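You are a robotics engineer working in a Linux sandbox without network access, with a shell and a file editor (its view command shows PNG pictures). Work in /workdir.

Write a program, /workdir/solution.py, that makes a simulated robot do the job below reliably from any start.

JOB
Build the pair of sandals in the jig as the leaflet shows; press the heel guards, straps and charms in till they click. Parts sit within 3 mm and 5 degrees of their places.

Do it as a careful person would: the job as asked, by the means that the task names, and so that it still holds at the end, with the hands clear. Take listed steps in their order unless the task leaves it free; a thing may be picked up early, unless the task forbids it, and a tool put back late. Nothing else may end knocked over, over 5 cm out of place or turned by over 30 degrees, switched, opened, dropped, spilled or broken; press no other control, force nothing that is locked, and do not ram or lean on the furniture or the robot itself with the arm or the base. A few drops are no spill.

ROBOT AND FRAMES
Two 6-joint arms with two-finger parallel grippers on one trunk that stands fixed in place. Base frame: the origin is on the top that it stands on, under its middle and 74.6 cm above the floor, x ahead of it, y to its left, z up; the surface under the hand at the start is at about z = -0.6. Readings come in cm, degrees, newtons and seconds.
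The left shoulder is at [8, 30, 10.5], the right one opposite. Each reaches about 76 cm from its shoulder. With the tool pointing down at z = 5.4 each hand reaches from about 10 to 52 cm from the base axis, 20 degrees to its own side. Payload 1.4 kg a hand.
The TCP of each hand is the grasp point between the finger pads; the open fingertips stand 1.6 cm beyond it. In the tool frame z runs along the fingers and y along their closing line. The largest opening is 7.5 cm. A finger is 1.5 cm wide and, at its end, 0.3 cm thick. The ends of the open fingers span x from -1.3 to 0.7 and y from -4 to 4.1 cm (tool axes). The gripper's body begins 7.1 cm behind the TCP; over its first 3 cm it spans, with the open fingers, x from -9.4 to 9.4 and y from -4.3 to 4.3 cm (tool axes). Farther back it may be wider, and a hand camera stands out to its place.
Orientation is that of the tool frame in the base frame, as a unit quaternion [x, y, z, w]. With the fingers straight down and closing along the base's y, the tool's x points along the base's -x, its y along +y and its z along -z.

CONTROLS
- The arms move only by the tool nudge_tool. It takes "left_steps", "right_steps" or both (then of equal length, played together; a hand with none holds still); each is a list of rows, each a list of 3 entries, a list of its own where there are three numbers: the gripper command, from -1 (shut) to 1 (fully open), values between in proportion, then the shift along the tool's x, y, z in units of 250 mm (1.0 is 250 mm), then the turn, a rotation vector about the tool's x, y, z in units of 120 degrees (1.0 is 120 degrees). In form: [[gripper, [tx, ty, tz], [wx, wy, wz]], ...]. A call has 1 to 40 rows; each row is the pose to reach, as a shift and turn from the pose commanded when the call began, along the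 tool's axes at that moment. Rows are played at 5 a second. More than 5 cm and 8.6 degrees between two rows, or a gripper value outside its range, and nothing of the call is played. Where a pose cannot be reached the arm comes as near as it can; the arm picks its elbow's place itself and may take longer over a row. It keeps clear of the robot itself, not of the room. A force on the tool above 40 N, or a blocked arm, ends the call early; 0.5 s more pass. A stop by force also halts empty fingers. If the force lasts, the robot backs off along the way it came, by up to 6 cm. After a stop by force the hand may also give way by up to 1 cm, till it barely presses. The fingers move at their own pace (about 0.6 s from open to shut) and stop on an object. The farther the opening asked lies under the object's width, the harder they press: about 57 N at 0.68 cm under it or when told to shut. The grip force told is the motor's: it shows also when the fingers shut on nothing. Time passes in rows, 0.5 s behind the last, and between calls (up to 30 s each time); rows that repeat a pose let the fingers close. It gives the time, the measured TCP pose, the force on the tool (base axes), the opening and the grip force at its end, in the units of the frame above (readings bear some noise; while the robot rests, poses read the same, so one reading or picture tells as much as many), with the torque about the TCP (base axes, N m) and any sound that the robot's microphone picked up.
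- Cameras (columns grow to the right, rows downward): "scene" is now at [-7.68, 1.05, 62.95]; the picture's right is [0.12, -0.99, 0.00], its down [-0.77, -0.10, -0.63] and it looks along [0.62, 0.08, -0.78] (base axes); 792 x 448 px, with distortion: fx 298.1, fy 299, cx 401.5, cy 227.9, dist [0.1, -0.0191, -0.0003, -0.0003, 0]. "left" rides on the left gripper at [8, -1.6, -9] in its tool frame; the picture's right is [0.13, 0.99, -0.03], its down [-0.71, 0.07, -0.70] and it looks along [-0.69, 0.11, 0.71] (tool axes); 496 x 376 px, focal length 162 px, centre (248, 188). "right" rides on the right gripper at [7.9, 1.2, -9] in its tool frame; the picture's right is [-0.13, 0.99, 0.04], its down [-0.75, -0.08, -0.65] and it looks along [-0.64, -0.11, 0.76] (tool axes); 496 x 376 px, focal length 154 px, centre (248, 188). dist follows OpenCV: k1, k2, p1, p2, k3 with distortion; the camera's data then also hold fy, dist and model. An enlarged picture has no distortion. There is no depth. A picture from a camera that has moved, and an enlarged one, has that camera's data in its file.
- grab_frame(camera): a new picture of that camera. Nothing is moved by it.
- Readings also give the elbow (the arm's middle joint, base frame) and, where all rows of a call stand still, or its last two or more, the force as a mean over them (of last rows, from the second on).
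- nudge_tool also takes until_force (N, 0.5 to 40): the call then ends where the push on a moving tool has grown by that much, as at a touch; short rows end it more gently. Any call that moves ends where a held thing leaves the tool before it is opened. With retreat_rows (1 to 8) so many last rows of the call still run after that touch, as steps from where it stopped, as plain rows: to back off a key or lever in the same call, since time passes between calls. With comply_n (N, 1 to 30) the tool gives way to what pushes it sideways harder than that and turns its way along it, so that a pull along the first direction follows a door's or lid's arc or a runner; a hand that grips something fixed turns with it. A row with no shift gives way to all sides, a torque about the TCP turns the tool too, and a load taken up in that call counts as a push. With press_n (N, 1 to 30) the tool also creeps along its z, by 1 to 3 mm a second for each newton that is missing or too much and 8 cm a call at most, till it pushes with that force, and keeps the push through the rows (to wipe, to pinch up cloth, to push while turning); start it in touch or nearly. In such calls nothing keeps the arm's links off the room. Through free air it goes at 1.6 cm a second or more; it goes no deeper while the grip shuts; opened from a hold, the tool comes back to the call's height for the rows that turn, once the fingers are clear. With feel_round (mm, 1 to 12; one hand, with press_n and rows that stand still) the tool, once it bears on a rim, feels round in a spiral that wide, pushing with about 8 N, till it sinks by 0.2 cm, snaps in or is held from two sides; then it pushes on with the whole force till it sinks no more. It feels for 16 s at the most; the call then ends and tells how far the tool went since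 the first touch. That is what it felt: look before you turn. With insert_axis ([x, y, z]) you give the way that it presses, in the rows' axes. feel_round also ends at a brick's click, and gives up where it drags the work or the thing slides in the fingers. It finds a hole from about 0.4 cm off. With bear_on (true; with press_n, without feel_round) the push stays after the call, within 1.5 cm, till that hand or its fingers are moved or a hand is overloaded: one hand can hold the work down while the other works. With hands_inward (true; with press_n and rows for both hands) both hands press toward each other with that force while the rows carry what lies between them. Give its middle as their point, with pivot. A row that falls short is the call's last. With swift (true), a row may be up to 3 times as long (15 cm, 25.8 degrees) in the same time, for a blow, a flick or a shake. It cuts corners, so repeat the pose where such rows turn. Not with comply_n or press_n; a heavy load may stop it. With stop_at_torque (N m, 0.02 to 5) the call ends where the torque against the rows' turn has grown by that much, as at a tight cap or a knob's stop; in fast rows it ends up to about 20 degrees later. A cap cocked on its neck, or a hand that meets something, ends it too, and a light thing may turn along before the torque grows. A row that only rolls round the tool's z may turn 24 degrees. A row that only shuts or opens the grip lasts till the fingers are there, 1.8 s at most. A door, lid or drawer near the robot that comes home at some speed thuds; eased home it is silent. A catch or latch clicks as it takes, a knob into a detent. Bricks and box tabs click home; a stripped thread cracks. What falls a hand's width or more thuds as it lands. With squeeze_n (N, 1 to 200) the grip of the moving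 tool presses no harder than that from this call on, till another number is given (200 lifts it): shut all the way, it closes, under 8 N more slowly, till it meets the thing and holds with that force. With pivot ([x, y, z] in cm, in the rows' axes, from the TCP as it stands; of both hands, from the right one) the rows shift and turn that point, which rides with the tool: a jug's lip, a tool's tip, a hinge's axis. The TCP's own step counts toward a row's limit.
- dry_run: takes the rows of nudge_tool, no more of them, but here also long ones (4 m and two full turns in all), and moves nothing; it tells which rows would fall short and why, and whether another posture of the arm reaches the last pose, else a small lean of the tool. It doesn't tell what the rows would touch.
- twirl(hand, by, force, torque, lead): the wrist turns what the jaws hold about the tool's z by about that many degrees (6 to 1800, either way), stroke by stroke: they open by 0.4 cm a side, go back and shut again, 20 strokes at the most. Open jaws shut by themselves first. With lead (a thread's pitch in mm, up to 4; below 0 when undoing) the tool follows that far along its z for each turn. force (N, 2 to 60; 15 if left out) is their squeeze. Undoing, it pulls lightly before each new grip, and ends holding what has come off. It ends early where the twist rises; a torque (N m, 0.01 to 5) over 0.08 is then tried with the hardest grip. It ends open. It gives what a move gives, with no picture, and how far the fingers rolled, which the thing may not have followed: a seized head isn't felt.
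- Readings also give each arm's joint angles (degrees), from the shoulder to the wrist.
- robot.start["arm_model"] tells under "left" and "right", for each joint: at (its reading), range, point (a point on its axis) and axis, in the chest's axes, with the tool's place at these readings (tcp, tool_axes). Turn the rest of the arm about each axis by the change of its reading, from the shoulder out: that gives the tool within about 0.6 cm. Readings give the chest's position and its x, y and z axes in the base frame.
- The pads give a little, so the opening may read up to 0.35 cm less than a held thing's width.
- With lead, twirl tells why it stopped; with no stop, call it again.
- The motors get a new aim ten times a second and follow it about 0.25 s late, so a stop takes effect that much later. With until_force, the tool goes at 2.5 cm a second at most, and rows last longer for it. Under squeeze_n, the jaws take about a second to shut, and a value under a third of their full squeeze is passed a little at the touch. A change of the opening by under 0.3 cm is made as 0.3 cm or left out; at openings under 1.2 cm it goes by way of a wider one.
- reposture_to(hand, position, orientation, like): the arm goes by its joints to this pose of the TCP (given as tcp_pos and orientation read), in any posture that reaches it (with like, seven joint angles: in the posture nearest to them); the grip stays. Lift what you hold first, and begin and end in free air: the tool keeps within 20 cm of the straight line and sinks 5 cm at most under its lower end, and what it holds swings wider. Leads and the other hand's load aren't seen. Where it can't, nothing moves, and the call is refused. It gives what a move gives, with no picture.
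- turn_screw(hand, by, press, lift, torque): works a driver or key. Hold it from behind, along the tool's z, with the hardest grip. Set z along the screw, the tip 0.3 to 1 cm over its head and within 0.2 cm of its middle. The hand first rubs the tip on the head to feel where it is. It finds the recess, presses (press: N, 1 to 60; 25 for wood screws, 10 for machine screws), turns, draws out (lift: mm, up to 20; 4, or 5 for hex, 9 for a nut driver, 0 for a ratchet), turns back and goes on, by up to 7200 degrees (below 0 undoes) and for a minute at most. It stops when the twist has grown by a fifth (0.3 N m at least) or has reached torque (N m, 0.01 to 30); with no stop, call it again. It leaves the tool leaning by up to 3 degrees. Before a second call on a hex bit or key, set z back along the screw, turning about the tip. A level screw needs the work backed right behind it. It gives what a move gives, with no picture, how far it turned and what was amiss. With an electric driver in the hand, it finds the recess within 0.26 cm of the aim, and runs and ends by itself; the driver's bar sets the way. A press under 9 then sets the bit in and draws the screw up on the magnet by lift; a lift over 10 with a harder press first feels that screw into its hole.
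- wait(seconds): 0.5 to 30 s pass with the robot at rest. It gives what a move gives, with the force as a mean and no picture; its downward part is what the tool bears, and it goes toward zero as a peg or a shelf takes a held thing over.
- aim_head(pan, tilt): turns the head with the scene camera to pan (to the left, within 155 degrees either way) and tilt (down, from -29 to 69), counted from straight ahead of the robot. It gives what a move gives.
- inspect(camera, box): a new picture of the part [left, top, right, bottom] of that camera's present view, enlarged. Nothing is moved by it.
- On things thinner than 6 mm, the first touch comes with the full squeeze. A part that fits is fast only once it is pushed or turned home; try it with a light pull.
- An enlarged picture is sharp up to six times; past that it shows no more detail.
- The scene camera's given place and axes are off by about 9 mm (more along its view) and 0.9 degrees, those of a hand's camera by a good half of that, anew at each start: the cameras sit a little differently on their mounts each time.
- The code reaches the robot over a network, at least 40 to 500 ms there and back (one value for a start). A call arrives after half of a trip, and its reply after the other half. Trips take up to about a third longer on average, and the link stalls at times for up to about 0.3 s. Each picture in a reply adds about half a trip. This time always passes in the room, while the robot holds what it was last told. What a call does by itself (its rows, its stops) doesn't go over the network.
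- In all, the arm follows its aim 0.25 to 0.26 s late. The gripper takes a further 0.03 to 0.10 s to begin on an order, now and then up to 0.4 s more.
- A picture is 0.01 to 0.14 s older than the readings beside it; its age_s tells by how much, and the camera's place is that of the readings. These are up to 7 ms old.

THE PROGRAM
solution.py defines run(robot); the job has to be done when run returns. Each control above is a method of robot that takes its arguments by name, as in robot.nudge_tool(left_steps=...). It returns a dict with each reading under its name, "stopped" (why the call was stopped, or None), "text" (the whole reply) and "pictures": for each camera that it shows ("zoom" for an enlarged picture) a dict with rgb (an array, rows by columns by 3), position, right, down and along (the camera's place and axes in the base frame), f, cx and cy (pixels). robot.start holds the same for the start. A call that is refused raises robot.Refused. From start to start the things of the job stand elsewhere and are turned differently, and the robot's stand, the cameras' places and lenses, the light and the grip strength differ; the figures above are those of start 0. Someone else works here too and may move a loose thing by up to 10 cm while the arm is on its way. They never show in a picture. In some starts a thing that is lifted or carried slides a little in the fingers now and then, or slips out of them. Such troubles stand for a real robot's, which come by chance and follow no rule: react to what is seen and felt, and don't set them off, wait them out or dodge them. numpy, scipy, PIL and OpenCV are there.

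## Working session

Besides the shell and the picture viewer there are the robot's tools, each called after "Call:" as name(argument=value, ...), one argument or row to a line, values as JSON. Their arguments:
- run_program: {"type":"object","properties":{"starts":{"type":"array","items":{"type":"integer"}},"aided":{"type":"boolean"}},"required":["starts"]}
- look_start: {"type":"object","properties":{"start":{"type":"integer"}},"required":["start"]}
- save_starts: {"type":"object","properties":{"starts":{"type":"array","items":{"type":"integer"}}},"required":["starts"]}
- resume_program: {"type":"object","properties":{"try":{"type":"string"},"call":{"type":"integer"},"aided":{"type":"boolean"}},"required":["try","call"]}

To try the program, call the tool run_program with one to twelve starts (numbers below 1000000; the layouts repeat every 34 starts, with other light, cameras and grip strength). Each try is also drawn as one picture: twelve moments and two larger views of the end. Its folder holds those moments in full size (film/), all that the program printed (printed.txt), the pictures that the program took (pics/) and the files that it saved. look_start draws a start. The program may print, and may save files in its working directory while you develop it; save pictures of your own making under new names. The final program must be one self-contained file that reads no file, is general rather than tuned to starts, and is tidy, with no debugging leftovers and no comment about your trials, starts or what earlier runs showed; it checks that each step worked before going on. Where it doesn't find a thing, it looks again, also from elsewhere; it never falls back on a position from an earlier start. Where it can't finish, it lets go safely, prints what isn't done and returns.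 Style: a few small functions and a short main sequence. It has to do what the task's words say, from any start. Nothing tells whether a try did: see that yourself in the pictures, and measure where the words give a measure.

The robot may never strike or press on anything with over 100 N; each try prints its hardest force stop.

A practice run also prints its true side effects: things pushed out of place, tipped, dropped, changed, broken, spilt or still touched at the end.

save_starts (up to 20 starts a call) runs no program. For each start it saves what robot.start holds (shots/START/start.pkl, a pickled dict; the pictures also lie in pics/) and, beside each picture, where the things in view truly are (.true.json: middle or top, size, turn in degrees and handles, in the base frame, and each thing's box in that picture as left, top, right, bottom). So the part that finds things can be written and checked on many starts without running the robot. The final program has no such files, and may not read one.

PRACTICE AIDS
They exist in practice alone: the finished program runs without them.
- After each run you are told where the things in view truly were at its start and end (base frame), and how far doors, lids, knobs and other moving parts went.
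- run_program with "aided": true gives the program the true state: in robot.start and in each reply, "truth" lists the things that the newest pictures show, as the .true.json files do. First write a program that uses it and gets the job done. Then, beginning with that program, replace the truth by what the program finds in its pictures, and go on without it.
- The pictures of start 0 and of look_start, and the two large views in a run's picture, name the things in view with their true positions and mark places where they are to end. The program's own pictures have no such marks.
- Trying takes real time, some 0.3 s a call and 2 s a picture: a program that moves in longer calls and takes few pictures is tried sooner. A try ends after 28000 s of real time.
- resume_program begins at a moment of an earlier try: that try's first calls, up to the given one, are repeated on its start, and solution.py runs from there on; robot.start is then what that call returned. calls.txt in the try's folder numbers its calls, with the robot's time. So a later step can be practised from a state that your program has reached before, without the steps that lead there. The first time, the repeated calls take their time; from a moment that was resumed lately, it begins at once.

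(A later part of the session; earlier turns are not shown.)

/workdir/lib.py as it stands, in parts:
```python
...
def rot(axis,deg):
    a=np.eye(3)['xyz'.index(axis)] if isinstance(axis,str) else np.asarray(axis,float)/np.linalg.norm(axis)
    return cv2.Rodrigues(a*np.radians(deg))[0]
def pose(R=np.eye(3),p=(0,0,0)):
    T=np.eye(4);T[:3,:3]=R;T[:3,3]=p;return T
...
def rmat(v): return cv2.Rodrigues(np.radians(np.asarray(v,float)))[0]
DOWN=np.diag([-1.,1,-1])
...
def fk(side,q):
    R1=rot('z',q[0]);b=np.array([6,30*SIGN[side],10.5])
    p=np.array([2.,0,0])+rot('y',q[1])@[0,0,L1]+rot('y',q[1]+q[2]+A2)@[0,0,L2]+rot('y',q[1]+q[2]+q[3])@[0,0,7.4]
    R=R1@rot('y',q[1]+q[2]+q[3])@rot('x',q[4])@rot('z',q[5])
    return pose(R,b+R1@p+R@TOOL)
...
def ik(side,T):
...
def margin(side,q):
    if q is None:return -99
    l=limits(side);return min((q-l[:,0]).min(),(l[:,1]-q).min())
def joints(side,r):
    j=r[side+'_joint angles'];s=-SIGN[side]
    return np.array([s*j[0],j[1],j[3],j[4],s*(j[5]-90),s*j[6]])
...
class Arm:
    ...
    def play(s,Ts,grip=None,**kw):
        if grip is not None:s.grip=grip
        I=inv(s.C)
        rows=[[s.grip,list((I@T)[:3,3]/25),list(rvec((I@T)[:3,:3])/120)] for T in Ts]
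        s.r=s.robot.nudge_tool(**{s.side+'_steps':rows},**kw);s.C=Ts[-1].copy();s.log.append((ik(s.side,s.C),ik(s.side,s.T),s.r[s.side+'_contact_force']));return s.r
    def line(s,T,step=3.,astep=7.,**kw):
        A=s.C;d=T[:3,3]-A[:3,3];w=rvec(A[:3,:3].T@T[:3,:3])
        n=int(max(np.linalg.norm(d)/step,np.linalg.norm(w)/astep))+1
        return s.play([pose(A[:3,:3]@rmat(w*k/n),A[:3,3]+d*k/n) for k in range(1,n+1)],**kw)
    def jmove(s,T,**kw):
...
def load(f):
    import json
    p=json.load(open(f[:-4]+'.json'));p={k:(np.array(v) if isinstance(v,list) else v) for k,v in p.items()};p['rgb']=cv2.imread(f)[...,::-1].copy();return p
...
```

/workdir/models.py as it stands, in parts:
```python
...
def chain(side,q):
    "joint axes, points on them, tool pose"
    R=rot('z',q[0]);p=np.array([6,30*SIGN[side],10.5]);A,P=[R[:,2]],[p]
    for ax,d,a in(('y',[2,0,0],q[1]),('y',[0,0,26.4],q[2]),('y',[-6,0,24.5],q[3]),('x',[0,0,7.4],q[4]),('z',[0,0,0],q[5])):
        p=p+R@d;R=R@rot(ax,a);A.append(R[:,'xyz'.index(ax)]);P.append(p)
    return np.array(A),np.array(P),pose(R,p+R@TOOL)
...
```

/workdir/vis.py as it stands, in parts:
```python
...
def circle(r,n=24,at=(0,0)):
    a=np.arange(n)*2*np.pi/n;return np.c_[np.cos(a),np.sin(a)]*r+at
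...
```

View /workdir/v/a.png

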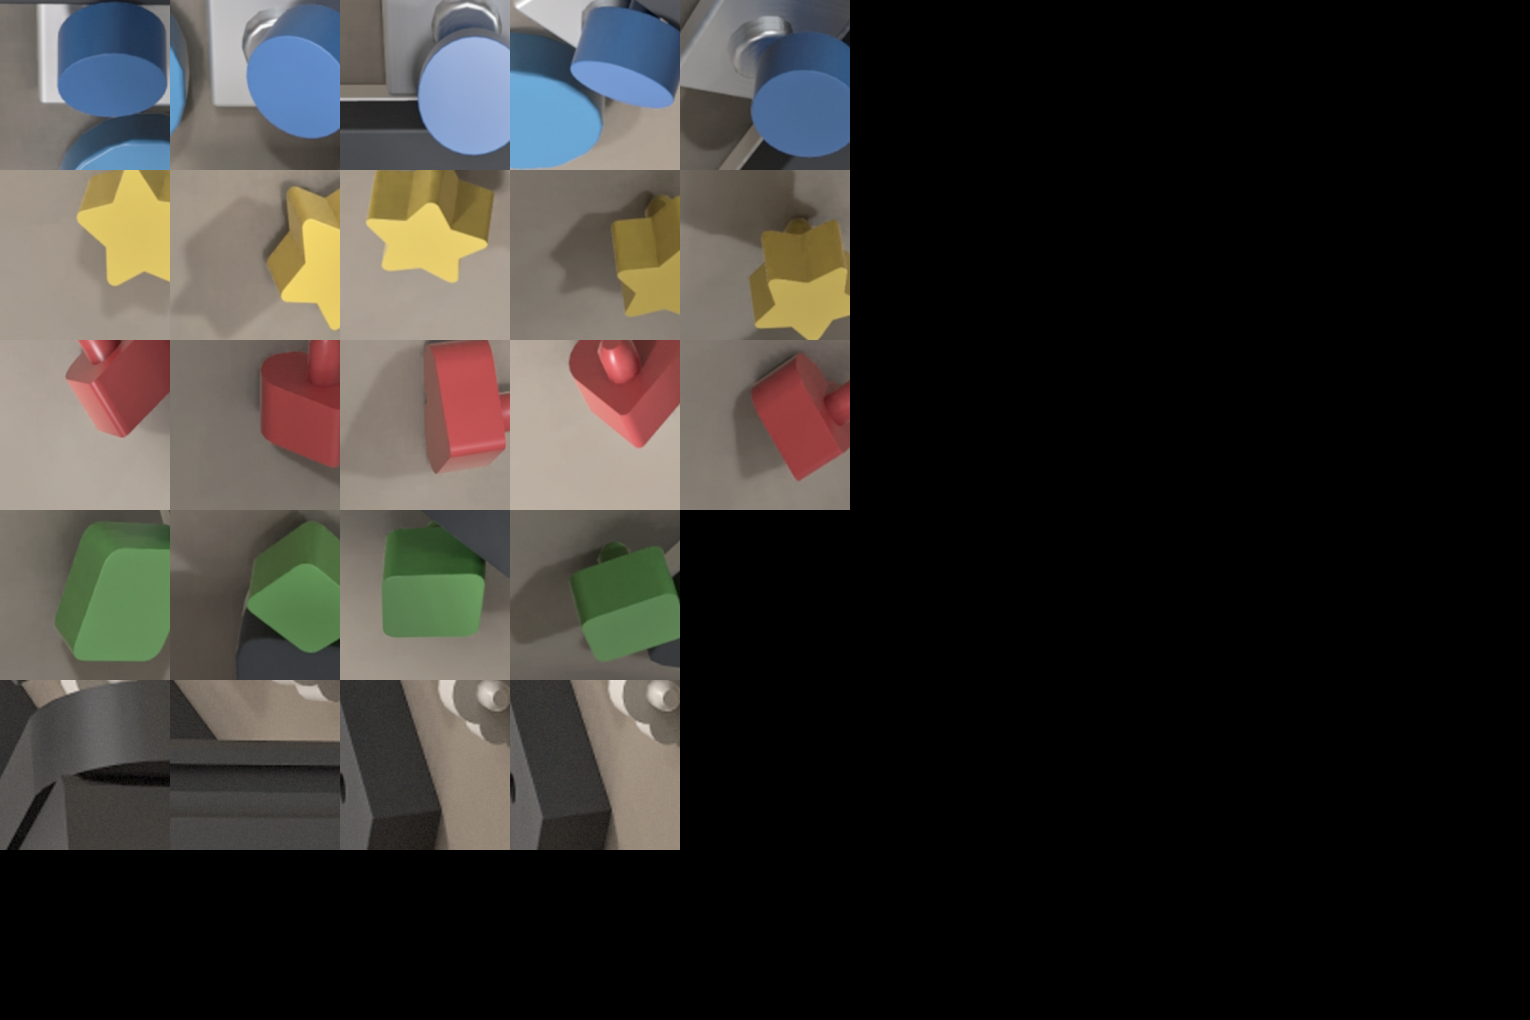

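```bash
cd /workdir && cat > t9.py <<'E'
import json,glob,collections,pickle
from models import *
C=collections.defaultdict(list)
for s in range(34):
    seen={}
    for f in glob.glob(f'shots/{s}/pics/*.true.json'):
        for t in json.load(open(f))['things']:seen[t['name'],tuple(t['centre'])]=t
    z=min(t['foot_top_z'][0] for t in seen.values())
    for t in seen.values():
        if 'charm' in t['name']:C[t['name']].append((t['tilt'],s,round(t['foot_top_z'][0]-z,1)))
        elif t['tilt'] not in(0,90) or t['foot_top_z'][0]>z+.15:print(s,t['name'],t['tilt'],t['foot_top_z'],z)
for k,v in C.items():print(k,' '.join(f"{a}({s}{'' if h<.15 else '^%g'%h})" for a,s,h in sorted(v)))
d=pickle.load(open('runs/010_start0/data.pkl','rb'));print(d.keys())
for side in SIGN:
    L=d['log'][side] if 'log' in d else d['logs'][side]
    qc=np.array([l[0] for l in L]);q=np.array([l[1] for l in L]);F=np.array([l[2] for l in L]);e=qc-q;dq=np.diff(q,axis=0)
    for j in range(6):
        print(side,j,*['%.2f+-%.2f (%d)'%(e[1:,j][m].mean(),e[1:,j][m].std(),m.sum()) for m in(dq[:,j]>10,(dq[:,j]>.5)&(dq[:,j]<4),(dq[:,j]<-.5)&(dq[:,j]>-4),dq[:,j]<-10) if m.sum()])
    rows=[]
    for a,b,f in zip(qc,q,F):
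        A,P,T=chain(side,b);Jm=np.c_[np.cross(A,(T[:3,3]-P)/100),A].T;rows.append(np.linalg.inv(Jm.T)[:3]*np.radians(a-b))
    X=np.vstack(rows);K=np.linalg.lstsq(X,-F.ravel(),rcond=None)[0];print('K',K,(X@K+F.ravel()).std(),F.std())
E
python3 t9.py
```

```text
5 left-foot sandal sole 0 [-0.1, 2.0] -0.6
5 round heel cushion 0 [-0.1, 0.7] -0.6
5 square toe cushion 0 [-0.1, 0.7] -0.6
5 left-foot footbed 0 [-0.1, 0.8] -0.6
5 right-foot sandal sole 0 [-0.1, 2.0] -0.6
5 round heel cushion 0 [-0.1, 0.7] -0.6
5 square toe cushion 0 [-0.1, 0.7] -0.6
5 right-foot footbed 0 [-0.1, 0.8] -0.6
5 orange heel guard 90 [-0.1, 2.0] -0.6
5 orange sandal strap 0 [-0.1, 4.5] -0.6
5 teal heel guard 90 [-0.1, 2.0] -0.6
5 teal sandal strap 0 [-0.1, 4.5] -0.6
17 left-foot sandal sole 0 [-0.3, 1.8] -0.6
17 round heel cushion 0 [-0.3, 0.5] -0.6
17 square toe cushion 0 [-0.3, 0.5] -0.6
17 left-foot footbed 0 [-0.3, 0.6] -0.6
17 right-foot sandal sole 0 [-0.3, 1.8] -0.6
17 round heel cushion 0 [-0.3, 0.5] -0.6
17 square toe cushion 0 [-0.3, 0.5] -0.6
17 right-foot footbed 0 [-0.3, 0.6] -0.6
17 orange heel guard 90 [-0.3, 1.8] -0.6
17 orange sandal strap 0 [-0.3, 4.3] -0.6
17 teal heel guard 90 [-0.3, 1.8] -0.6
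17 teal sandal strap 0 [-0.3, 4.3] -0.6
25 left-foot sandal sole 0 [-0.6, 1.5] -1.1
25 round heel cushion 0 [-0.6, 0.2] -1.1
25 square toe cushion 0 [-0.6, 0.2] -1.1
25 left-foot footbed 0 [-0.6, 0.3] -1.1
25 right-foot sandal sole 0 [-0.6, 1.5] -1.1
25 round heel cushion 0 [-0.6, 0.2] -1.1
25 square toe cushion 0 [-0.6, 0.2] -1.1
25 right-foot footbed 0 [-0.6, 0.3] -1.1
25 orange heel guard 90 [-0.6, 1.5] -1.1
25 orange sandal strap 0 [-0.6, 4.0] -1.1
25 teal heel guard 90 [-0.6, 1.5] -1.1
25 teal sandal strap 0 [-0.6, 4.0] -1.1
27 left-foot sandal sole 0 [-0.3, 1.8] -0.7
27 round heel cushion 0 [-0.3, 0.5] -0.7
27 square toe cushion 0 [-0.3, 0.5] -0.7
27 left-foot footbed 0 [-0.3, 0.6] -0.7
27 right-foot sandal sole 0 [-0.3, 1.8] -0.7
27 round heel cushion 0 [-0.3, 0.5] -0.7
27 square toe cushion 0 [-0.3, 0.5] -0.7
27 right-foot footbed 0 [-0.3, 0.6] -0.7
27 orange heel guard 90 [-0.3, 1.8] -0.7
27 orange sandal strap 0 [-0.3, 4.3] -0.7
27 teal heel guard 90 [-0.3, 1.8] -0.7
27 teal sandal strap 0 [-0.3, 4.3] -0.7
yellow star charm 0(0) 0(1) 0(2) 0(4) 0(5^1.4) 0(6) 0(7) 0(8) 0(9) 0(10) 0(11) 0(12) 0(13) 0(14) 0(15) 0(16) 0(18^0.5) 0(19) 0(20^1) 0(21) 0(22^0.9) 0(23) 0(24) 0(25^0.5) 0(26) 0(28) 0(29) 0(30) 0(31^0.4) 0(32) 0(33) 45(27) 90(3) 90(17)
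blue ball charm 0(1) 0(2) 0(3) 0(4) 0(5^0.5) 0(6) 0(7) 0(8) 0(9^0.4) 0(10) 0(11) 0(12^0.4) 0(13) 0(14) 0(15) 0(16) 0(17^0.3) 0(19) 0(20) 0(21) 0(22) 0(24^0.4) 0(25^0.5) 0(26) 0(27^0.4) 0(28) 0(29^0.4) 0(30) 0(31) 0(32) 0(33) 23(0) 180(18)
white cloud charm 90(0) 90(1^0.4) 90(2) 90(3) 90(4) 90(5) 90(6) 90(7^0.8) 90(8) 90(9) 90(11) 90(12^0.9) 90(13^0.9) 90(14) 90(15) 90(16) 90(17^0.3) 90(18) 90(19) 90(20) 90(21) 90(22) 90(23) 90(24^0.4) 90(25^0.5) 90(26) 90(27^0.4) 90(28^0.4) 90(29) 90(30) 90(31) 90(32) 90(33) 180(10)
purple flower charm 0(0^0.9) 0(1) 0(2) 0(4) 0(5^0.5) 0(6) 0(7) 0(8^0.5) 0(11^0.4) 0(12) 0(13) 0(14) 0(15) 0(16) 0(18) 0(19) 0(20) 0(21) 0(22) 0(23) 0(24) 0(26) 0(27^0.4) 0(28) 0(29) 0(30) 0(31^0.9) 0(32^0.8) 0(33) 46(25) 90(3^0.3) 90(10^0.3) 90(17^0.7)
red heart charm 90(9) 90(10) 90(13^0.4) 90(19^0.4) 90(21) 90(23) 90(26^0.4)
dict_keys(['data', 'J', 'M', 'log'])Traceback (most recent call last):
  File "/workdir/t9.py", line 16, in <module>
    qc=np.array([l[0] for l in L]);q=np.array([l[1] for l in L]);F=np.array([l[2] for l in L]);e=qc-q;dq=np.diff(q,axis=0)
                                                                   ~~~~~~~~^^^^^^^^^^^^^^^^^^^
ValueError: setting an array element with a sequence. The requested array has an inhomogeneous shape after 1 dimensions. The detected shape was (93,) + inhomogeneous part.
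```

```bash
cd /workdir && cat > t9.py <<'E'
import pickle
from models import *
for st in(0,6,7):
  d=pickle.load(open(f'runs/010_start{st}/data.pkl','rb'))
  for side in SIGN:
    L=[l for l in d['log'][side] if l[0] is not None and l[1] is not None]
    qc=np.array([l[0] for l in L]);q=np.array([l[1] for l in L]);F=np.array([l[2] for l in L]);e=qc-q;dq=np.diff(q,axis=0)
    if st==0 or side=='left':
     for j in range(6):
        print(side,j,*['%.2f+-%.2f (%d)'%(e[1:,j][m].mean(),e[1:,j][m].std(),m.sum()) for m in(dq[:,j]>10,(dq[:,j]>.3)&(dq[:,j]<5),(dq[:,j]<-.3)&(dq[:,j]>-5),dq[:,j]<-10) if m.sum()])
    rows=[]
    for a,b,f in zip(qc,q,F):
        A,P,T=chain(side,b);Jm=np.c_[np.cross(A,(T[:3,3]-P)/100),A].T;rows.append(np.linalg.inv(Jm.T)[:3]*np.radians(a-b))
    X=np.vstack(rows);K=np.linalg.lstsq(X,-F.ravel(),rcond=None)[0];print('K',K,(X@K+F.ravel()).std(),F.std())
E
python3 t9.py
```

```text
Traceback (most recent call last):
  File "/workdir/t9.py", line 7, in <module>
    qc=np.array([l[0] for l in L]);q=np.array([l[1] for l in L]);F=np.array([l[2] for l in L]);e=qc-q;dq=np.diff(q,axis=0)
                                                                   ~~~~~~~~^^^^^^^^^^^^^^^^^^^
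ValueError: setting an array element with a sequence. The requested array has an inhomogeneous shape after 1 dimensions. The detected shape was (93,) + inhomogeneous part.
```

```bash
cd /workdir && python3 -c "
import pickle
d=pickle.load(open('runs/010_start0/data.pkl','rb'));print(d['log']['left'][3])"
```

```text
(array([-53.07979581,  -4.65688746, 108.52991759,  51.14129463,
        -1.88143862,  31.14812754]), array([-53.34223174,  -3.81583417, 107.79931409,  51.97220122,
        -2.2449974 ,  30.75328486]), [1.6, -2.6, 0.6])
```

```bash
cd /workdir && python3 -c "
import pickle
d=pickle.load(open('runs/010_start0/data.pkl','rb'));print([l[2] for l in d['log']['left'] if not isinstance(l[2],list) or len(l[2])!=3 or not all(isinstance(x,float) for x in l[2])][:5])"
```

```text
[None, None, None, None]
```

```bash
cd /workdir && sed -i "s/and l\[1\] is not None\]/and l[1] is not None and l[2] is not None]/" t9.py && python3 t9.py
```

```text
left 0 0.37+-0.14 (6) 0.19+-0.12 (8) -0.23+-0.16 (8) -0.27+-0.20 (6)
left 1 0.93+-0.32 (9) 0.66+-0.22 (12) -0.44+-0.57 (5) -0.77+-0.25 (10)
left 2 0.48+-0.32 (11) 0.35+-0.33 (11) -0.59+-0.39 (21) -0.91+-0.49 (12)
left 3 0.77+-0.22 (6) 0.48+-0.28 (20) -0.38+-0.27 (17) -0.56+-0.31 (7)
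left 4 0.37+-0.08 (7) 0.39+-0.16 (10) -0.31+-0.20 (9) -0.44+-0.25 (8)
left 5 0.41+-0.23 (14) 0.35+-0.14 (9) -0.23+-0.19 (6) -0.48+-0.27 (9)
K [29.36 43.23 14.44 16.53 13.16 -3.  ] 1.858861954814459 3.012883491006907
right 0 0.16+-0.19 (8) 0.37+-0.18 (9) -0.16+-0.16 (6) -0.26+-0.15 (12)
right 1 0.55+-0.15 (6) 0.42+-0.22 (10) -0.87+-0.36 (14) -0.85+-0.37 (7)
right 2 0.57+-0.50 (6) 0.69+-0.26 (23) -0.39+-0.38 (15) -0.32+-0.32 (7)
right 3 0.35+-0.18 (8) 0.27+-0.38 (14) -0.72+-0.33 (23) -0.62+-0.21 (10)
right 4 0.63+-0.15 (10) 0.56+-0.28 (13) -0.22+-0.19 (4) -0.45+-0.15 (9)
right 5 0.33+-0.10 (11) 0.27+-0.27 (14) -0.30+-0.18 (8) -0.44+-0.18 (10)
K [14.74 34.13 20.58  7.18 29.57 -3.7 ] 1.695045893601173 2.4162717231548325
left 0 0.18+-0.09 (8) 0.22+-0.11 (10) -0.17+-0.11 (15) -0.17+-0.06 (7)
left 1 0.70+-0.16 (9) 0.69+-0.14 (13) -0.56+-0.13 (7) -0.81+-0.21 (7)
left 2 0.42+-0.14 (8) 0.37+-0.25 (16) -0.68+-0.28 (18) -0.58+-0.27 (9)
left 3 0.54+-0.20 (9) 0.49+-0.21 (17) -0.46+-0.20 (19) -0.52+-0.18 (7)
left 4 0.46+-0.15 (9) 0.39+-0.13 (7) -0.41+-0.12 (8) -0.37+-0.10 (9)
left 5 0.45+-0.14 (13) 0.33+-0.14 (10) -0.29+-0.14 (19) -0.34+-0.10 (9)
K [25.2  46.69 26.84  6.82 13.46  5.39] 1.4032427838963506 2.579623952114118
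K [25.67 34.37 27.1   3.01 26.82 -0.32] 1.6292616444809347 2.6594346048661053
left 0 0.11+-0.33 (11) 0.12+-0.27 (4) -0.53+-0.31 (9) -0.24+-0.22 (8)
left 1 0.83+-0.31 (11) 0.71+-0.34 (11) -0.59+-0.36 (7) -0.66+-0.34 (8)
left 2 0.72+-0.31 (9) 0.00+-0.51 (14) -0.85+-0.29 (11) -0.83+-0.44 (12)
left 3 0.76+-0.29 (9) 0.40+-0.38 (15) -0.56+-0.38 (13) -0.75+-0.21 (5)
left 4 0.51+-0.23 (8) 0.48+-0.20 (10) -0.95+-0.26 (4) -0.62+-0.12 (9)
left 5 0.47+-0.23 (11) 0.26+-0.29 (12) -0.68+-0.48 (7) -0.66+-0.26 (10)
K [-2.8  45.53  8.54 -0.69 26.42  0.76] 1.9827053127643939 2.707936797530013
K [12.16 44.61 23.32  7.24 17.34  5.25] 1.5598814157193988 2.6392490982226624
```

```bash
cd /workdir && cp solution.py old_collect.py && cat > solution.py <<'E'
import sys,os,time,pickle
sys.path.insert(0,'/workdir')
from lib import *
def run(robot):
    rng=np.random.default_rng(1);out=open('log.txt','w');log=[]
    A=Arm(robot,'right')
    def note(tag,text=False):
        r=A.r;qc=ik('right',A.C);q=ik('right',A.T)
        print(tag,'t',r['time_s'],'e',qc-q,'dp',A.C[:3,3]-A.T[:3,3],'F',r['right_contact_force'],'w',r['right_grip_width'],r['right_gripper_force'],r['stopped'],file=out)
        if text:print('   ',r['text'][:700].replace('\n',' | '),file=out)
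        log.append((tag,qc,q,r['right_contact_force'],r['right_torque'],r['time_s'],joints('right',r)))
    def sync(T):
        A.r=robot.reposture_to(hand='right',position=list(T[:3,3]),orientation=list(Rot.from_matrix(T[:3,:3]).as_quat()));A.C=T.copy()
    note('start')
    sync(A.T);note('sync',True)
    sync(pose(DOWN,[36,-30,11]));note('sync2',True)
    for k in range(50):
        while True:
            T=pose(rmat([*rng.normal(0,15,2),0])@rot('z',rng.uniform(-100,100))@DOWN,[rng.uniform(25,48),rng.uniform(-40,-5),rng.uniform(9,13)])
            if margin('right',ik('right',T))>5:break
        A.jmove(T);note('rand')
        if k%10==0:A.r=robot.wait(seconds=3);note('wait')
    q0=ik('right',pose(DOWN,[38,-15,9]));A.jmove(fk('right',q0-2));note('low')
    for d in [-1.9,-1.8,-1.7,-1.5,-1.3,-1,-.5,0,-.3,-.6,-.9,-1.2,-1.5,-1.6,-1.7,-1.8,-2.2]:
        A.play([fk('right',q0+d)]);note('step%.1f'%d);print('    q',ik('right',A.T)-q0,file=out)
    for g in(.5,0,-.5,-.6,-.8,-.9,-1):A.play([A.C],grip=g);note('grip%g'%g)
    spot=np.array([27,-36,0.])
    A.jmove(pose(DOWN,spot+[0,0,9]));A.line(pose(DOWN,spot+[0,0,3]));note('above')
    A.line(pose(DOWN,spot+[0,0,-1]),step=.25,until_force=5);note('touch',True);print(A.T[:3,3],file=out)
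    A.C=A.T;A.play([A.C]*2);note('hold');print(A.T[:3,3],file=out)
    for k in range(5):A.line(pose(p=[0,0,-.4])@A.C);note('push');print(A.T[:3,3],file=out)
    A.line(pose(p=[0,0,4])@A.C);note('up');print(A.T[:3,3],file=out)
    sync(pose(DOWN,spot+[0,0,2.5]));note('sync3')
    A.play([A.C]*15,press_n=10);note('press',True);print(A.T[:3,3],file=out)
    A.C=A.T;A.play([A.C]*2);note('hold');print(A.T[:3,3],file=out)
    A.play([A.C]*15,press_n=25);note('press',True);print(A.T[:3,3],file=out)
    A.C=A.T;A.line(pose(p=[0,0,4])@A.C);note('up');print(A.T[:3,3],file=out)
    print(robot.dry_run(right_steps=[[1,[0,0,0],[0,0,0]],[1,[0,0,-3],[0,0,0]]]),file=out)
    pickle.dump(log,open('log.pkl','wb'));out.close()
E
```

```text
(no output)
```

Call:
run_program(
  starts=[0],
)

```text
start 0: the program ran to its end; ended at 204 s after 98 calls; force stops 0; side effects: none; picture: runs/012_start0/film.png
truly, at the start (base frame, cm): left-foot sandal sole middle [42.6, -45.7, 0.5], turned -108.0 degrees; round heel cushion middle [41.9, 19.6, -0.2], turned 24.0 degrees; square toe cushion middle [21.4, 4.5, -0.2], turned 162.0 degrees; left-foot footbed middle [20.2, 20.3, -0.1], turned 94.0 degrees; right-foot sandal sole middle [35.5, 40.5, 0.5], turned -61.0 degrees; round heel cushion middle [38.9, -17.7, -0.2], turned -42.0 degrees; square toe cushion middle [46.6, -20.1, -0.2], turned 146.0 degrees; right-foot footbed middle [58.6, -26.1, -0.1], turned 175.0 degrees; orange heel guard middle [33.8, -26.8, 0.5], turned 134.0 degrees; orange sandal strap middle [33.3, 15.5, 1.7], turned 85.0 degrees; yellow star charm middle [21.1, -10.3, 0.1], turned -25.0 degrees; blue ball charm middle [38.1, -14.3, 0.5], turned 117.0 degrees; white cloud charm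 middle [45.8, 10.0, 0.0], turned 38.0 degrees; teal heel guard middle [15.2, -7.8, 0.5], turned -8.0 degrees; teal sandal strap middle [17.3, -31.9, 1.7], turned -153.0 degrees; purple flower charm middle [60.1, -26.5, 1.0], turned 105.0 degrees
truly, at the end (base frame, cm): left-foot sandal sole middle [42.6, -45.7, 0.5], turned -108.0 degrees; round heel cushion middle [41.9, 19.6, -0.2], turned 24.0 degrees; square toe cushion middle [21.4, 4.5, -0.2], turned 162.0 degrees; left-foot footbed middle [20.2, 20.3, -0.1], turned 94.0 degrees; right-foot sandal sole middle [35.5, 40.5, 0.5], turned -61.0 degrees; round heel cushion middle [38.9, -17.7, -0.2], turned -42.0 degrees; square toe cushion middle [46.6, -20.1, -0.2], turned 146.0 degrees; right-foot footbed middle [58.6, -26.1, -0.1], turned 175.0 degrees; orange heel guard middle [33.8, -26.8, 0.5], turned 134.0 degrees; orange sandal strap middle [33.3, 15.5, 1.7], turned 85.0 degrees; yellow star charm middle [21.1, -10.3, 0.1], turned -25.0 degrees; blue ball charm middle [38.1, -14.3, 0.5], turned 117.0 degrees; white cloud charm middle [45.8, 10.0, 0.0], turned 38.0 degrees; teal heel guard middle [15.2, -7.8, 0.5], turned -8.0 degrees; teal sandal strap middle [17.3, -31.9, 1.7], turned -153.0 degrees; purple flower charm middle [60.1, -26.5, 1.0], turned 105.0 degrees
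```

```bash
cd /workdir && grep -v '^rand' runs/012_start0/log.txt | cut -c1-520; cat > t9.py <<'E'
import pickle,sys
from models import *
L=[l for l in pickle.load(open('runs/012_start0/log.pkl','rb')) if l[0] in('rand','sync2')];side='right'
qc=np.array([l[1] for l in L]);q=np.array([l[2] for l in L]);F=np.array([l[3] if l[3] else [np.nan]*3 for l in L]);e=qc-q;dq=np.diff(q,axis=0)
for j in range(6):
    print(side,j,*['%.2f+-%.2f (%d)'%(e[1:,j][m].mean(),e[1:,j][m].std(),m.sum()) for m in(dq[:,j]>10,(dq[:,j]>.3)&(dq[:,j]<10),(dq[:,j]<-.3)&(dq[:,j]>-10),dq[:,j]<-10) if m.sum()])
rows=[]
for a,b,f in zip(qc,q,F):
    A,P,T=chain(side,b);Jm=np.c_[np.cross(A,(T[:3,3]-P)/100),A].T;rows.append(np.linalg.inv(Jm.T)[:3]*np.radians(a-b))
X=np.vstack(rows);ok=np.isfinite(F.ravel());K=np.linalg.lstsq(X[ok],-F.ravel()[ok],rcond=None)[0];print('K',K,np.nanstd(X@K+F.ravel()),np.nanstd(F))
E
python3 t9.py
```

```text
start t 0.0 e [0. 0. 0. 0. 0. 0.] dp [0. 0. 0.] F [-0.2, 0.2, 0.0] w 7.49 0.0 None
sync t 0.8 e [ 0.02 -0.02  0.01  0.01  0.11  0.02] dp [-0.01 -0.02  0.01] F [-0.4, 0.2, -0.4] w 7.49 0.0 None
    time_s: 0.8 | left_tcp_pos: [39.69, 29.43, 11.57] | left_orientation: [0.0, 1.0, -0.005, -0.006] | left_contact_force: [0.5, -0.1, 0.4] | left_torque: [0.01, 0.02, 0.01] | left_grip_width: 7.49 | left_gripper_force: 0.0 | left_joint angles: [0.6, 25.1, 0.0, 76.1, 79.6, 89.5, 0.6] | left_elbow: [19.19, 29.9, 34.38] | right_tcp_pos: [39.83, -29.46, 12.05] | right_orientation: [0.001, 1.0, 0.006, -0.011] | right_contact_force: [-0.4, 0.2, -0.4] | right_torque: [0.0, 0.02, -0.01] | right_grip_width: 7.49 | right_gr
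sync2 t 1.8 e [-0.16 -1.07  0.88 -0.84  0.58 -0.38] dp [-0.04 -0.28  0.14] F [5.6, -0.3, 0.9] w 7.49 0.0 None
    time_s: 1.8 | left_tcp_pos: [39.69, 29.42, 11.57] | left_orientation: [0.0, 1.0, -0.005, -0.006] | left_contact_force: [-0.1, -0.5, -0.6] | left_torque: [-0.02, 0.01, 0.02] | left_grip_width: 7.49 | left_gripper_force: 0.1 | left_joint angles: [0.6, 25.1, 0.0, 76.1, 79.6, 89.5, 0.6] | left_elbow: [19.19, 29.9, 34.38] | right_tcp_pos: [36.04, -29.72, 10.86] | right_orientation: [0.002, 1.0, 0.005, -0.009] | right_contact_force: [5.6, -0.3, 0.9] | right_torque: [0.0, 0.07, 0.0] | right_grip_width: 7.49 | right_gr
wait t 7.2 e [-0.3  -0.74  0.59 -0.63  0.56  0.29] dp [-0.04 -0.3   0.1 ] F [3.3, -0.6, 0.7] w 7.49 0.1 None
wait t 36.8 e [ 0.47  1.03 -0.94  0.53 -0.33 -0.26] dp [ 0.06  0.43 -0.24] F [-4.0, -1.5, -2.3] w 7.49 0.1 None
wait t 65.9 e [ 0.17 -0.81  0.44 -0.24 -0.76  0.13] dp [-0.08  0.31  0.15] F [3.8, -0.7, 0.6] w 7.49 0.1 None
wait t 101.9 e [-0.16  0.51  0.3  -0.1  -0.59 -0.48] dp [-0.11  0.01 -0.34] F [-0.2, 1.9, 1.1] w 7.49 0.1 None
wait t 135.0 e [ 0.19 -0.55  0.07 -0.66  0.48 -0.51] dp [ 0.2  -0.03  0.51] F [3.2, 0.1, 2.1] w 7.49 0.2 None
low t 161.7 e [ 0.36  0.54 -0.46  0.05  0.77  0.44] dp [ 0.15  0.1  -0.17] F [-7.2, -1.7, -2.6] w 7.49 0.0 None
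step-1.9 t 162.5 e [ 0.45  0.61 -0.29  0.12  0.87  0.53] dp [ 0.04  0.1  -0.28] F [-2.3, -0.8, -0.5] w 7.49 0.1 None
    q [-2.35 -2.51 -1.61 -2.02 -2.77 -2.43]
step-1.8 t 163.3 e [ 0.3   0.33  0.07 -0.03  0.61  0.64] dp [-0.03  0.06 -0.25] F [-2.8, -1.4, -0.9] w 7.49 0.0 None
    q [-2.1  -2.13 -1.87 -1.77 -2.41 -2.44]
step-1.7 t 164.1 e [ 0.31  0.38  0.26 -0.04  0.46  0.31] dp [-0.11  0.05 -0.35] F [-1.2, -1.5, 0.1] w 7.49 0.1 None
    q [-2.01 -2.08 -1.96 -1.66 -2.16 -2.01]
step-1.5 t 164.9 e [0.32 0.62 0.28 0.23 0.44 0.45] dp [-0.23  0.03 -0.49] F [0.1, -1.4, 1.0] w 7.49 0.1 None
    q [-1.82 -2.12 -1.78 -1.73 -1.94 -1.95]
step-1.3 t 165.7 e [0.32 0.72 0.23 0.3  0.68 0.69] dp [-0.22 -0.02 -0.54] F [1.0, 0.7, 1.5] w 7.49 0.1 None
    q [-1.62 -2.02 -1.53 -1.6  -1.98 -1.99]
step-1.0 t 166.5 e [0.29 0.61 0.54 0.19 0.41 0.58] dp [-0.32 -0.01 -0.58] F [-1.7, -1.0, 0.5] w 7.49 0.1 None
    q [-1.29 -1.61 -1.54 -1.19 -1.41 -1.58]
step-0.5 t 167.3 e [0.51 0.64 0.41 0.33 0.58 0.48] dp [-0.37  0.05 -0.54] F [0.6, -0.3, 2.5] w 7.49 0.0 None
    q [-1.01 -1.14 -0.91 -0.83 -1.08 -0.98]
step0.0 t 168.1 e [0.33 0.73 0.38 0.23 0.57 0.55] dp [-0.28 -0.03 -0.57] F [-4.8, -2.4, -1.0] w 7.49 0.0 None
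    q [-0.33 -0.73 -0.38 -0.23 -0.57 -0.55]
step-0.3 t 168.9 e [ 0.11  0.24  0.1  -0.11  0.36  0.21] dp [ 0.01 -0.02 -0.19] F [-3.6, -2.7, -2.5] w 7.49 0.1 None
    q [-0.41 -0.54 -0.4  -0.19 -0.66 -0.51]
step-0.6 t 169.7 e [-0.2   0.02 -0.28 -0.26  0.12 -0.09] dp [ 0.28 -0.07  0.08] F [-5.2, -1.7, -2.2] w 7.49 0.1 None
    q [-0.4  -0.62 -0.32 -0.34 -0.72 -0.51]
step-0.9 t 170.5 e [-0.23 -0.29 -0.06 -0.42 -0.07 -0.36] dp [ 0.24 -0.06  0.17] F [1.3, 1.6, -0.1] w 7.49 0.0 None
    q [-0.67 -0.61 -0.84 -0.48 -0.83 -0.54]
step-1.2 t 171.3 e [-0.23 -0.67 -0.17 -0.67 -0.3  -0.48] dp [0.37 0.04 0.44] F [-0.2, 0.3, -1.4] w 7.49 0.1 None
    q [-0.97 -0.53 -1.03 -0.53 -0.9  -0.72]
step-1.5 t 172.1 e [-0.36 -0.88 -0.22 -0.56 -0.51 -0.27] dp [0.35 0.03 0.61] F [2.7, 0.9, -1.3] w 7.49 0.1 None
    q [-1.14 -0.62 -1.28 -0.94 -0.99 -1.23]
step-1.6 t 172.9 e [-0.35 -0.91 -0.26 -0.53 -0.59 -0.37] dp [0.34 0.05 0.65] F [2.6, 2.4, 0.2] w 7.49 0.0 None
    q [-1.25 -0.69 -1.34 -1.07 -1.01 -1.23]
step-1.7 t 173.7 e [-0.36 -0.73 -0.34 -0.1  -0.76 -0.39] dp [0.19 0.03 0.6 ] F [4.3, 1.9, 0.4] w 7.49 0.0 None
    q [-1.34 -0.97 -1.36 -1.6  -0.94 -1.31]
step-1.8 t 174.5 e [-0.39 -0.81 -0.3  -0.07 -0.72 -0.43] dp [ 0.17 -0.01  0.63] F [0.3, 0.2, -1.2] w 7.49 0.0 None
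    q [-1.41 -0.99 -1.5  -1.73 -1.08 -1.37]
step-2.2 t 175.3 e [-0.41 -1.2  -0.55 -0.47 -0.67 -0.69] dp [0.43 0.03 0.96] F [-3.2, -0.1, -2.9] w 7.49 0.0 None
    q [-1.79 -1.   -1.65 -1.73 -1.53 -1.51]
grip0.5 t 176.3 e [-0.44 -1.16 -0.54 -0.41 -0.7  -0.39] dp [0.41 0.03 0.94] F [0.7, 0.8, -1.7] w 5.59 0.0 None
grip0 t 177.3 e [-0.43 -1.18 -0.5  -0.44 -0.7  -0.49] dp [0.4  0.03 0.93] F [0.3, 0.6, -1.3] w 3.8 0.0 None
grip-0.5 t 178.3 e [-0.43 -1.18 -0.5  -0.44 -0.7  -0.49] dp [0.4  0.03 0.93] F [-0.3, 1.4, -0.2] w 1.9 0.0 None
grip-0.6 t 179.1 e [-0.43 -1.18 -0.5  -0.44 -0.7  -0.49] dp [0.4  0.03 0.93] F [0.5, 0.4, -1.4] w 1.51 0.0 None
grip-0.8 t 180.1 e [-0.43 -1.18 -0.5  -0.44 -0.7  -0.49] dp [0.4  0.03 0.93] F [0.2, 0.5, -0.6] w 0.81 0.1 None
grip-0.9 t 181.3 e [-0.43 -1.18 -0.5  -0.44 -0.7  -0.49] dp [0.4  0.03 0.93] F [0.7, 0.6, -1.8] w 0.39 0.1 None
grip-1 t 182.1 e [-0.43 -1.18 -0.5  -0.44 -0.7  -0.49] dp [0.4  0.03 0.93] F [0.4, 1.4, -0.6] w 0.0 43.3 None
above t 185.1 e [-0.03  0.53 -0.03  0.2   0.52  0.08] dp [-0.17 -0.12 -0.15] F [-1.5, 0.6, 1.3] w 0.0 43.9 None
touch t 188.1 e [ 0.01  2.59  2.54 -4.79  0.55  0.12] dp [-0.13 -0.12 -2.02] F [-1.8, 0.3, 1.6] w 0.0 43.7 stopped in row 12 (right hand): the force on the tool changed by as much as was asked; the commanded pose now lies on the row's line, as far along as the tool got
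    time_s: 188.1 | left_tcp_pos: [39.69, 29.41, 11.57] | left_orientation: [0.0, 1.0, -0.005, -0.006] | left_contact_force: [-0.9, -0.5, -0.5] | left_torque: [0.03, 0.0, 0.01] | left_grip_width: 7.49 | left_gripper_force: 0.2 | left_joint angles: [0.6, 25.1, 0.0, 76.1, 79.6, 89.5, 0.6] | left_elbow: [19.2, 29.9, 34.4] | right_tcp_pos: [27.13, -35.88, 1.02] | right_orientation: [-0.001, 1.0, 0.004, 0.004] | right_contact_force: [-1.8, 0.3, 1.6] | right_torque: [-0.01, -0.04, -0.02] | right_grip_width: 0.0 | right_g
[ 27.13 -35.88   1.02]
hold t 189.1 e [-0.11  0.   -0.    0.   -0.    0.01] dp [-0.01 -0.04  0.  ] F [-0.4, 0.0, 0.4] w 0.0 43.9 None
[ 27.14 -35.84   1.02]
push t 189.9 e [-0.13  0.46  0.5  -0.85  0.03 -0.02] dp [-0.05 -0.05 -0.38] F [-1.8, -0.1, 1.2] w 0.0 43.2 None
[ 27.18 -35.83   1.  ]
push t 190.7 e [-0.14  0.91  0.98 -1.75 -0.09 -0.03] dp [-0.05 -0.02 -0.75] F [-1.9, 0.4, 6.0] w 0.0 44.0 None
[ 27.18 -35.86   0.97]
push t 191.5 e [-0.18  1.4   1.49 -2.75 -0.09 -0.07] dp [-0.05 -0.04 -1.15] F [0.1, 0.3, 8.7] w 0.0 43.6 None
[ 27.18 -35.84   0.97]
push t 192.3 e [-0.16  1.86  1.96 -3.68 -0.09 -0.05] dp [-0.05 -0.03 -1.52] F [-0.8, 1.2, 13.3] w 0.0 43.8 None
[ 27.18 -35.85   0.94]
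push t 193.1 e [-0.07  2.36  2.42 -4.64 -0.09 -0.07] dp [-0.04  0.   -1.9 ] F [0.6, 1.0, 16.9] w 0.0 43.4 None
[ 27.17 -35.88   0.92]
up t 194.1 e [-0.3  -0.24 -0.99  0.2  -0.12 -0.18] dp [ 0.5  -0.21  0.42] F [0.1, -1.1, -3.2] w 0.0 44.0 None
[ 26.63 -35.67   2.6 ]
sync3 t 194.9 e [-0.15  0.13 -0.11 -0.24  0.42 -0.03] dp [ 0.1  -0.21 -0.02] F [-0.2, 0.4, 0.7] w 0.0 43.3 None
press t 198.5 e [-0.12 -1.46 -2.26  4.31  0.49  0.11] dp [-0.24 -0.13  1.56] F [-0.1, 0.2, 12.5] w 0.0 43.6 None
    time_s: 198.5 | left_tcp_pos: [39.69, 29.41, 11.57] | left_orientation: [0.0, 1.0, -0.005, -0.006] | left_contact_force: [0.7, 0.7, 0.3] | left_mean force: [-0.1, -0.01, -0.06] | left_torque: [-0.03, 0.01, 0.02] | left_grip_width: 7.49 | left_gripper_force: 0.1 | left_joint angles: [0.6, 25.1, 0.0, 76.1, 79.6, 89.5, 0.6] | left_elbow: [19.2, 29.88, 34.41] | right_tcp_pos: [27.24, -35.87, 0.94] | right_orientation: [-0.002, 1.0, 0.003, 0.006] | right_contact_force: [-0.1, 0.2, 12.5] | right_mean force: [0.44, 0.
[ 27.24 -35.87   0.94]
hold t 199.5 e [0. 0. 0. 0. 0. 0.] dp [0. 0. 0.] F [0.3, 0.8, 12.7] w 0.0 44.1 None
[ 27.24 -35.87   0.94]
press t 203.1 e [ 0.07 -0.07 -0.15  0.23  0.    0.07] dp [0.02 0.03 0.09] F [0.4, 1.0, 26.4] w 0.0 44.2 None
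    time_s: 203.1 | left_tcp_pos: [39.69, 29.41, 11.57] | left_orientation: [0.0, 1.0, -0.005, -0.006] | left_contact_force: [0.0, 0.0, 0.1] | left_mean force: [-0.34, -0.11, -0.11] | left_torque: [0.01, -0.01, 0.03] | left_grip_width: 7.49 | left_gripper_force: 0.1 | left_joint angles: [0.6, 25.1, 0.0, 76.1, 79.6, 89.5, 0.6] | left_elbow: [19.2, 29.88, 34.41] | right_tcp_pos: [27.22, -35.9, 0.85] | right_orientation: [-0.002, 1.0, 0.003, 0.006] | right_contact_force: [0.4, 1.0, 26.4] | right_mean force: [0.33, 0.8
[ 27.22 -35.9    0.85]
up t 204.1 e [-0.21 -3.49 -5.31  7.28 -0.01 -0.2 ] dp [ 0.5  -0.21  3.51] F [-1.2, 0.1, -3.1] w 0.0 44.1 None
[ 26.72 -35.69   1.34]
{'stopped': None, 'text': 'right hand would fall short: row 2 (row 2: joint 4 at its end (1 is at the shoulder); short by 58.8 cm and 0.0 degrees; no clear posture reaches the last pose from here)', 'right hand would fall short': 'row 2 (row 2: joint 4 at its end (1 is at the shoulder); short by 58.8 cm and 0.0 degrees; no clear posture reaches the last pose from here)', 'pictures': {}}
right 0 0.22+-0.21 (19) 0.30+-0.06 (5) -0.11+-0.22 (12) -0.21+-0.26 (14)
right 1 0.79+-0.21 (13) 0.56+-0.21 (11) -0.66+-0.18 (9) -0.77+-0.33 (16)
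right 2 0.60+-0.36 (16) 0.26+-0.20 (13) -0.56+-0.16 (3) -0.62+-0.33 (18)
right 3 0.60+-0.26 (11) 0.40+-0.33 (12) -0.21+-0.36 (11) -0.65+-0.31 (16)
right 4 0.58+-0.14 (15) 0.56+-0.14 (10) -0.56+-0.10 (7) -0.44+-0.16 (16)
right 5 0.37+-0.24 (24) 0.68+-0.41 (2) -0.48+-0.15 (3) -0.35+-0.19 (20)
K [ 15.22  43.56  24.    -0.38 -16.1   -5.69] 1.6254495553474018 2.6124743061100975
```

```bash
cd /workdir && cat > solution.py <<'E'
import sys,os,time,pickle
sys.path.insert(0,'/workdir')
from lib import *
def run(robot):
    rng=np.random.default_rng(1);log=[]
    A=Arm(robot,'right')
    def note(tag):
        r=A.r;log.append((tag,ik('right',A.C),ik('right',A.T),r['right_contact_force'],r['right_torque'],r['time_s'],joints('right',r)))
    def sync(T):
        A.r=robot.reposture_to(hand='right',position=list(T[:3,3]),orientation=list(Rot.from_matrix(T[:3,:3]).as_quat()));A.C=T.copy()
    T=pose(DOWN,[38,-15,9]);q0=ik('right',T);sync(T);note('sync')
    for k in range(40):
        A.play([fk('right',q0+(.1*k if k<20 else 4-.1*k)*np.array([0,1,0,0,1,0]))]);note('ramp')
    for k in range(30):
        A.play([fk('right',q0+rng.normal(0,.01,6))]);note('tiny')
    q=q0.copy()
    for k in range(100):
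        q=q+rng.normal(0,.4,6)-.05*(q-q0);A.play([fk('right',q)]);note('walk')
    db=np.array([.25,.7,.55,.55,.55,.4])
    for name,amps in(('d1',[1.6,-1.4,1.25,-1.1,1,-.9,0]),('d2',[2,2,-1.5,-1.5,1.25,1.25,-1.1,-1.1,1,1,-.9,-.9,0]),('d3',list(np.linspace(4,1,16)*(-1)**np.arange(16))+[0])):
        for k in range(10):
            q=q0+rng.normal(0,1.5,6);A.play([fk('right',q)]+[fk('right',q+a*db*[1,1,-1,1,1,1]) for a in amps]);note(name)
    for k in range(20):
        q=q0+rng.normal(0,1.5,6);s=np.sign(q-ik('right',A.T));A.play([fk('right',q)]*5);note('long')
    pickle.dump(log,open('log.pkl','wb'))
E
```

```text
(no output)
```

Call:
run_program(
  starts=[0],
)

```text
start 0: the program crashed; ended at 164 s after 183 calls; force stops 0; side effects: none; picture: runs/013_start0/film.png
truly, at the start (base frame, cm): left-foot sandal sole middle [42.6, -45.7, 0.5], turned -108.0 degrees; round heel cushion middle [41.9, 19.6, -0.2], turned 24.0 degrees; square toe cushion middle [21.4, 4.5, -0.2], turned 162.0 degrees; left-foot footbed middle [20.2, 20.3, -0.1], turned 94.0 degrees; right-foot sandal sole middle [35.5, 40.5, 0.5], turned -61.0 degrees; round heel cushion middle [38.9, -17.7, -0.2], turned -42.0 degrees; square toe cushion middle [46.6, -20.1, -0.2], turned 146.0 degrees; right-foot footbed middle [58.6, -26.1, -0.1], turned 175.0 degrees; orange heel guard middle [33.8, -26.8, 0.5], turned 134.0 degrees; orange sandal strap middle [33.3, 15.5, 1.7], turned 85.0 degrees; yellow star charm middle [21.1, -10.3, 0.1], turned -25.0 degrees; blue ball charm middle [38.1, -14.3, 0.5], turned 117.0 degrees; white cloud charm middle [45.8, 10.0, 0.0], turned 38.0 degrees; teal heel guard middle [15.2, -7.8, 0.5], turned -8.0 degrees; teal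 sandal strap middle [17.3, -31.9, 1.7], turned -153.0 degrees; purple flower charm middle [60.1, -26.5, 1.0], turned 105.0 degrees
truly, at the end (base frame, cm): left-foot sandal sole middle [42.6, -45.7, 0.5], turned -108.0 degrees; round heel cushion middle [41.9, 19.6, -0.2], turned 24.0 degrees; square toe cushion middle [21.4, 4.5, -0.2], turned 162.0 degrees; left-foot footbed middle [20.2, 20.3, -0.1], turned 94.0 degrees; right-foot sandal sole middle [35.5, 40.5, 0.5], turned -61.0 degrees; round heel cushion middle [38.9, -17.7, -0.2], turned -42.0 degrees; square toe cushion middle [46.6, -20.1, -0.2], turned 146.0 degrees; right-foot footbed middle [58.6, -26.1, -0.1], turned 175.0 degrees; orange heel guard middle [33.8, -26.8, 0.5], turned 134.0 degrees; orange sandal strap middle [33.3, 15.5, 1.7], turned 85.0 degrees; yellow star charm middle [21.1, -10.3, 0.1], turned -25.0 degrees; blue ball charm middle [38.1, -14.3, 0.5], turned 117.0 degrees; white cloud charm middle [45.8, 10.0, 0.0], turned 38.0 degrees; teal heel guard middle [15.2, -7.8, 0.5], turned -8.0 degrees; teal sandal strap middle [17.3, -31.9, 1.7], turned -153.0 degrees; purple flower charm middle [60.1, -26.5, 1.0], turned 105.0 degrees
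Traceback (most recent call last):
  File "solution.py", line 22, in run
    q=q0+rng.normal(0,1.5,6);A.play([fk('right',q)]+[fk('right',q+a*db*[1,1,-1,1,1,1]) for a in amps]);note(name)
                             ~~~~~~^^^^^^^^^^^^^^^^^^^^^^^^^^^^^^^^^^^^^^^^^^^^^^^^^^^^^^^^^^^^^^^^^^^
  File "/workdir/lib.py", line 55, in play
    s.r=s.robot.nudge_tool(**{s.side+'_steps':rows},**kw);s.C=Ts[-1].copy();s.log.append((ik(s.side,s.C),ik(s.side,s.T),s.r[s.side+'_contact_force']));return s.r
        ~~~~~~~~~~~~~~~~~~^^^^^^^^^^^^^^^^^^^^^^^^^^^^^^^
Refused: row 1 steps farther than a row can; nothing moved
```

```bash
cd /workdir && cat > t9.py <<'E'
import pickle,sys
from models import *
L=pickle.load(open('runs/013_start0/log.pkl','rb'));q0=L[0][1]
for l in L[:41:2]+L[41:52]:print(l[0],(l[1]-q0)[1].round(2),l[2]-q0,l[6]-L[0][6])
for tag in('d1','d2','d3','long'):
    e=np.array([l[1]-l[2] for l in L if l[0]==tag]);p=np.array([fk('right',l[1])[:3,3]-fk('right',l[2])[:3,3] for l in L if l[0]==tag]);print(tag,e.mean(0),e.std(0),p.mean(0),p.std(0))
W=[l for l in L if l[0]=='walk'];qc=np.array([l[1] for l in W]);q=np.array([l[2] for l in W])
im=np.full((600,900,3),255,'uint8')
for j in range(6):
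    ox,oy=150+300*(j%3),150+300*(j//3);cv2.line(im,(ox-140,oy),(ox+140,oy),(0,0,0));cv2.line(im,(ox,oy-140),(ox,oy+140),(0,0,0))
    for a,b in zip(qc[1:,j]-q[:-1,j],q[1:,j]-q[:-1,j]):cv2.circle(im,(int(ox+a*80),int(oy-b*80)),2,(255,0,0),-1)
cv2.imwrite('v/a.png',im)
E
python3 t9.py
```

```text
Traceback (most recent call last):
  File "/workdir/t9.py", line 3, in <module>
    L=pickle.load(open('runs/013_start0/log.pkl','rb'));q0=L[0][1]
                  ~~~~^^^^^^^^^^^^^^^^^^^^^^^^^^^^^^^^
FileNotFoundError: [Errno 2] No such file or directory: 'runs/013_start0/log.pkl'
```

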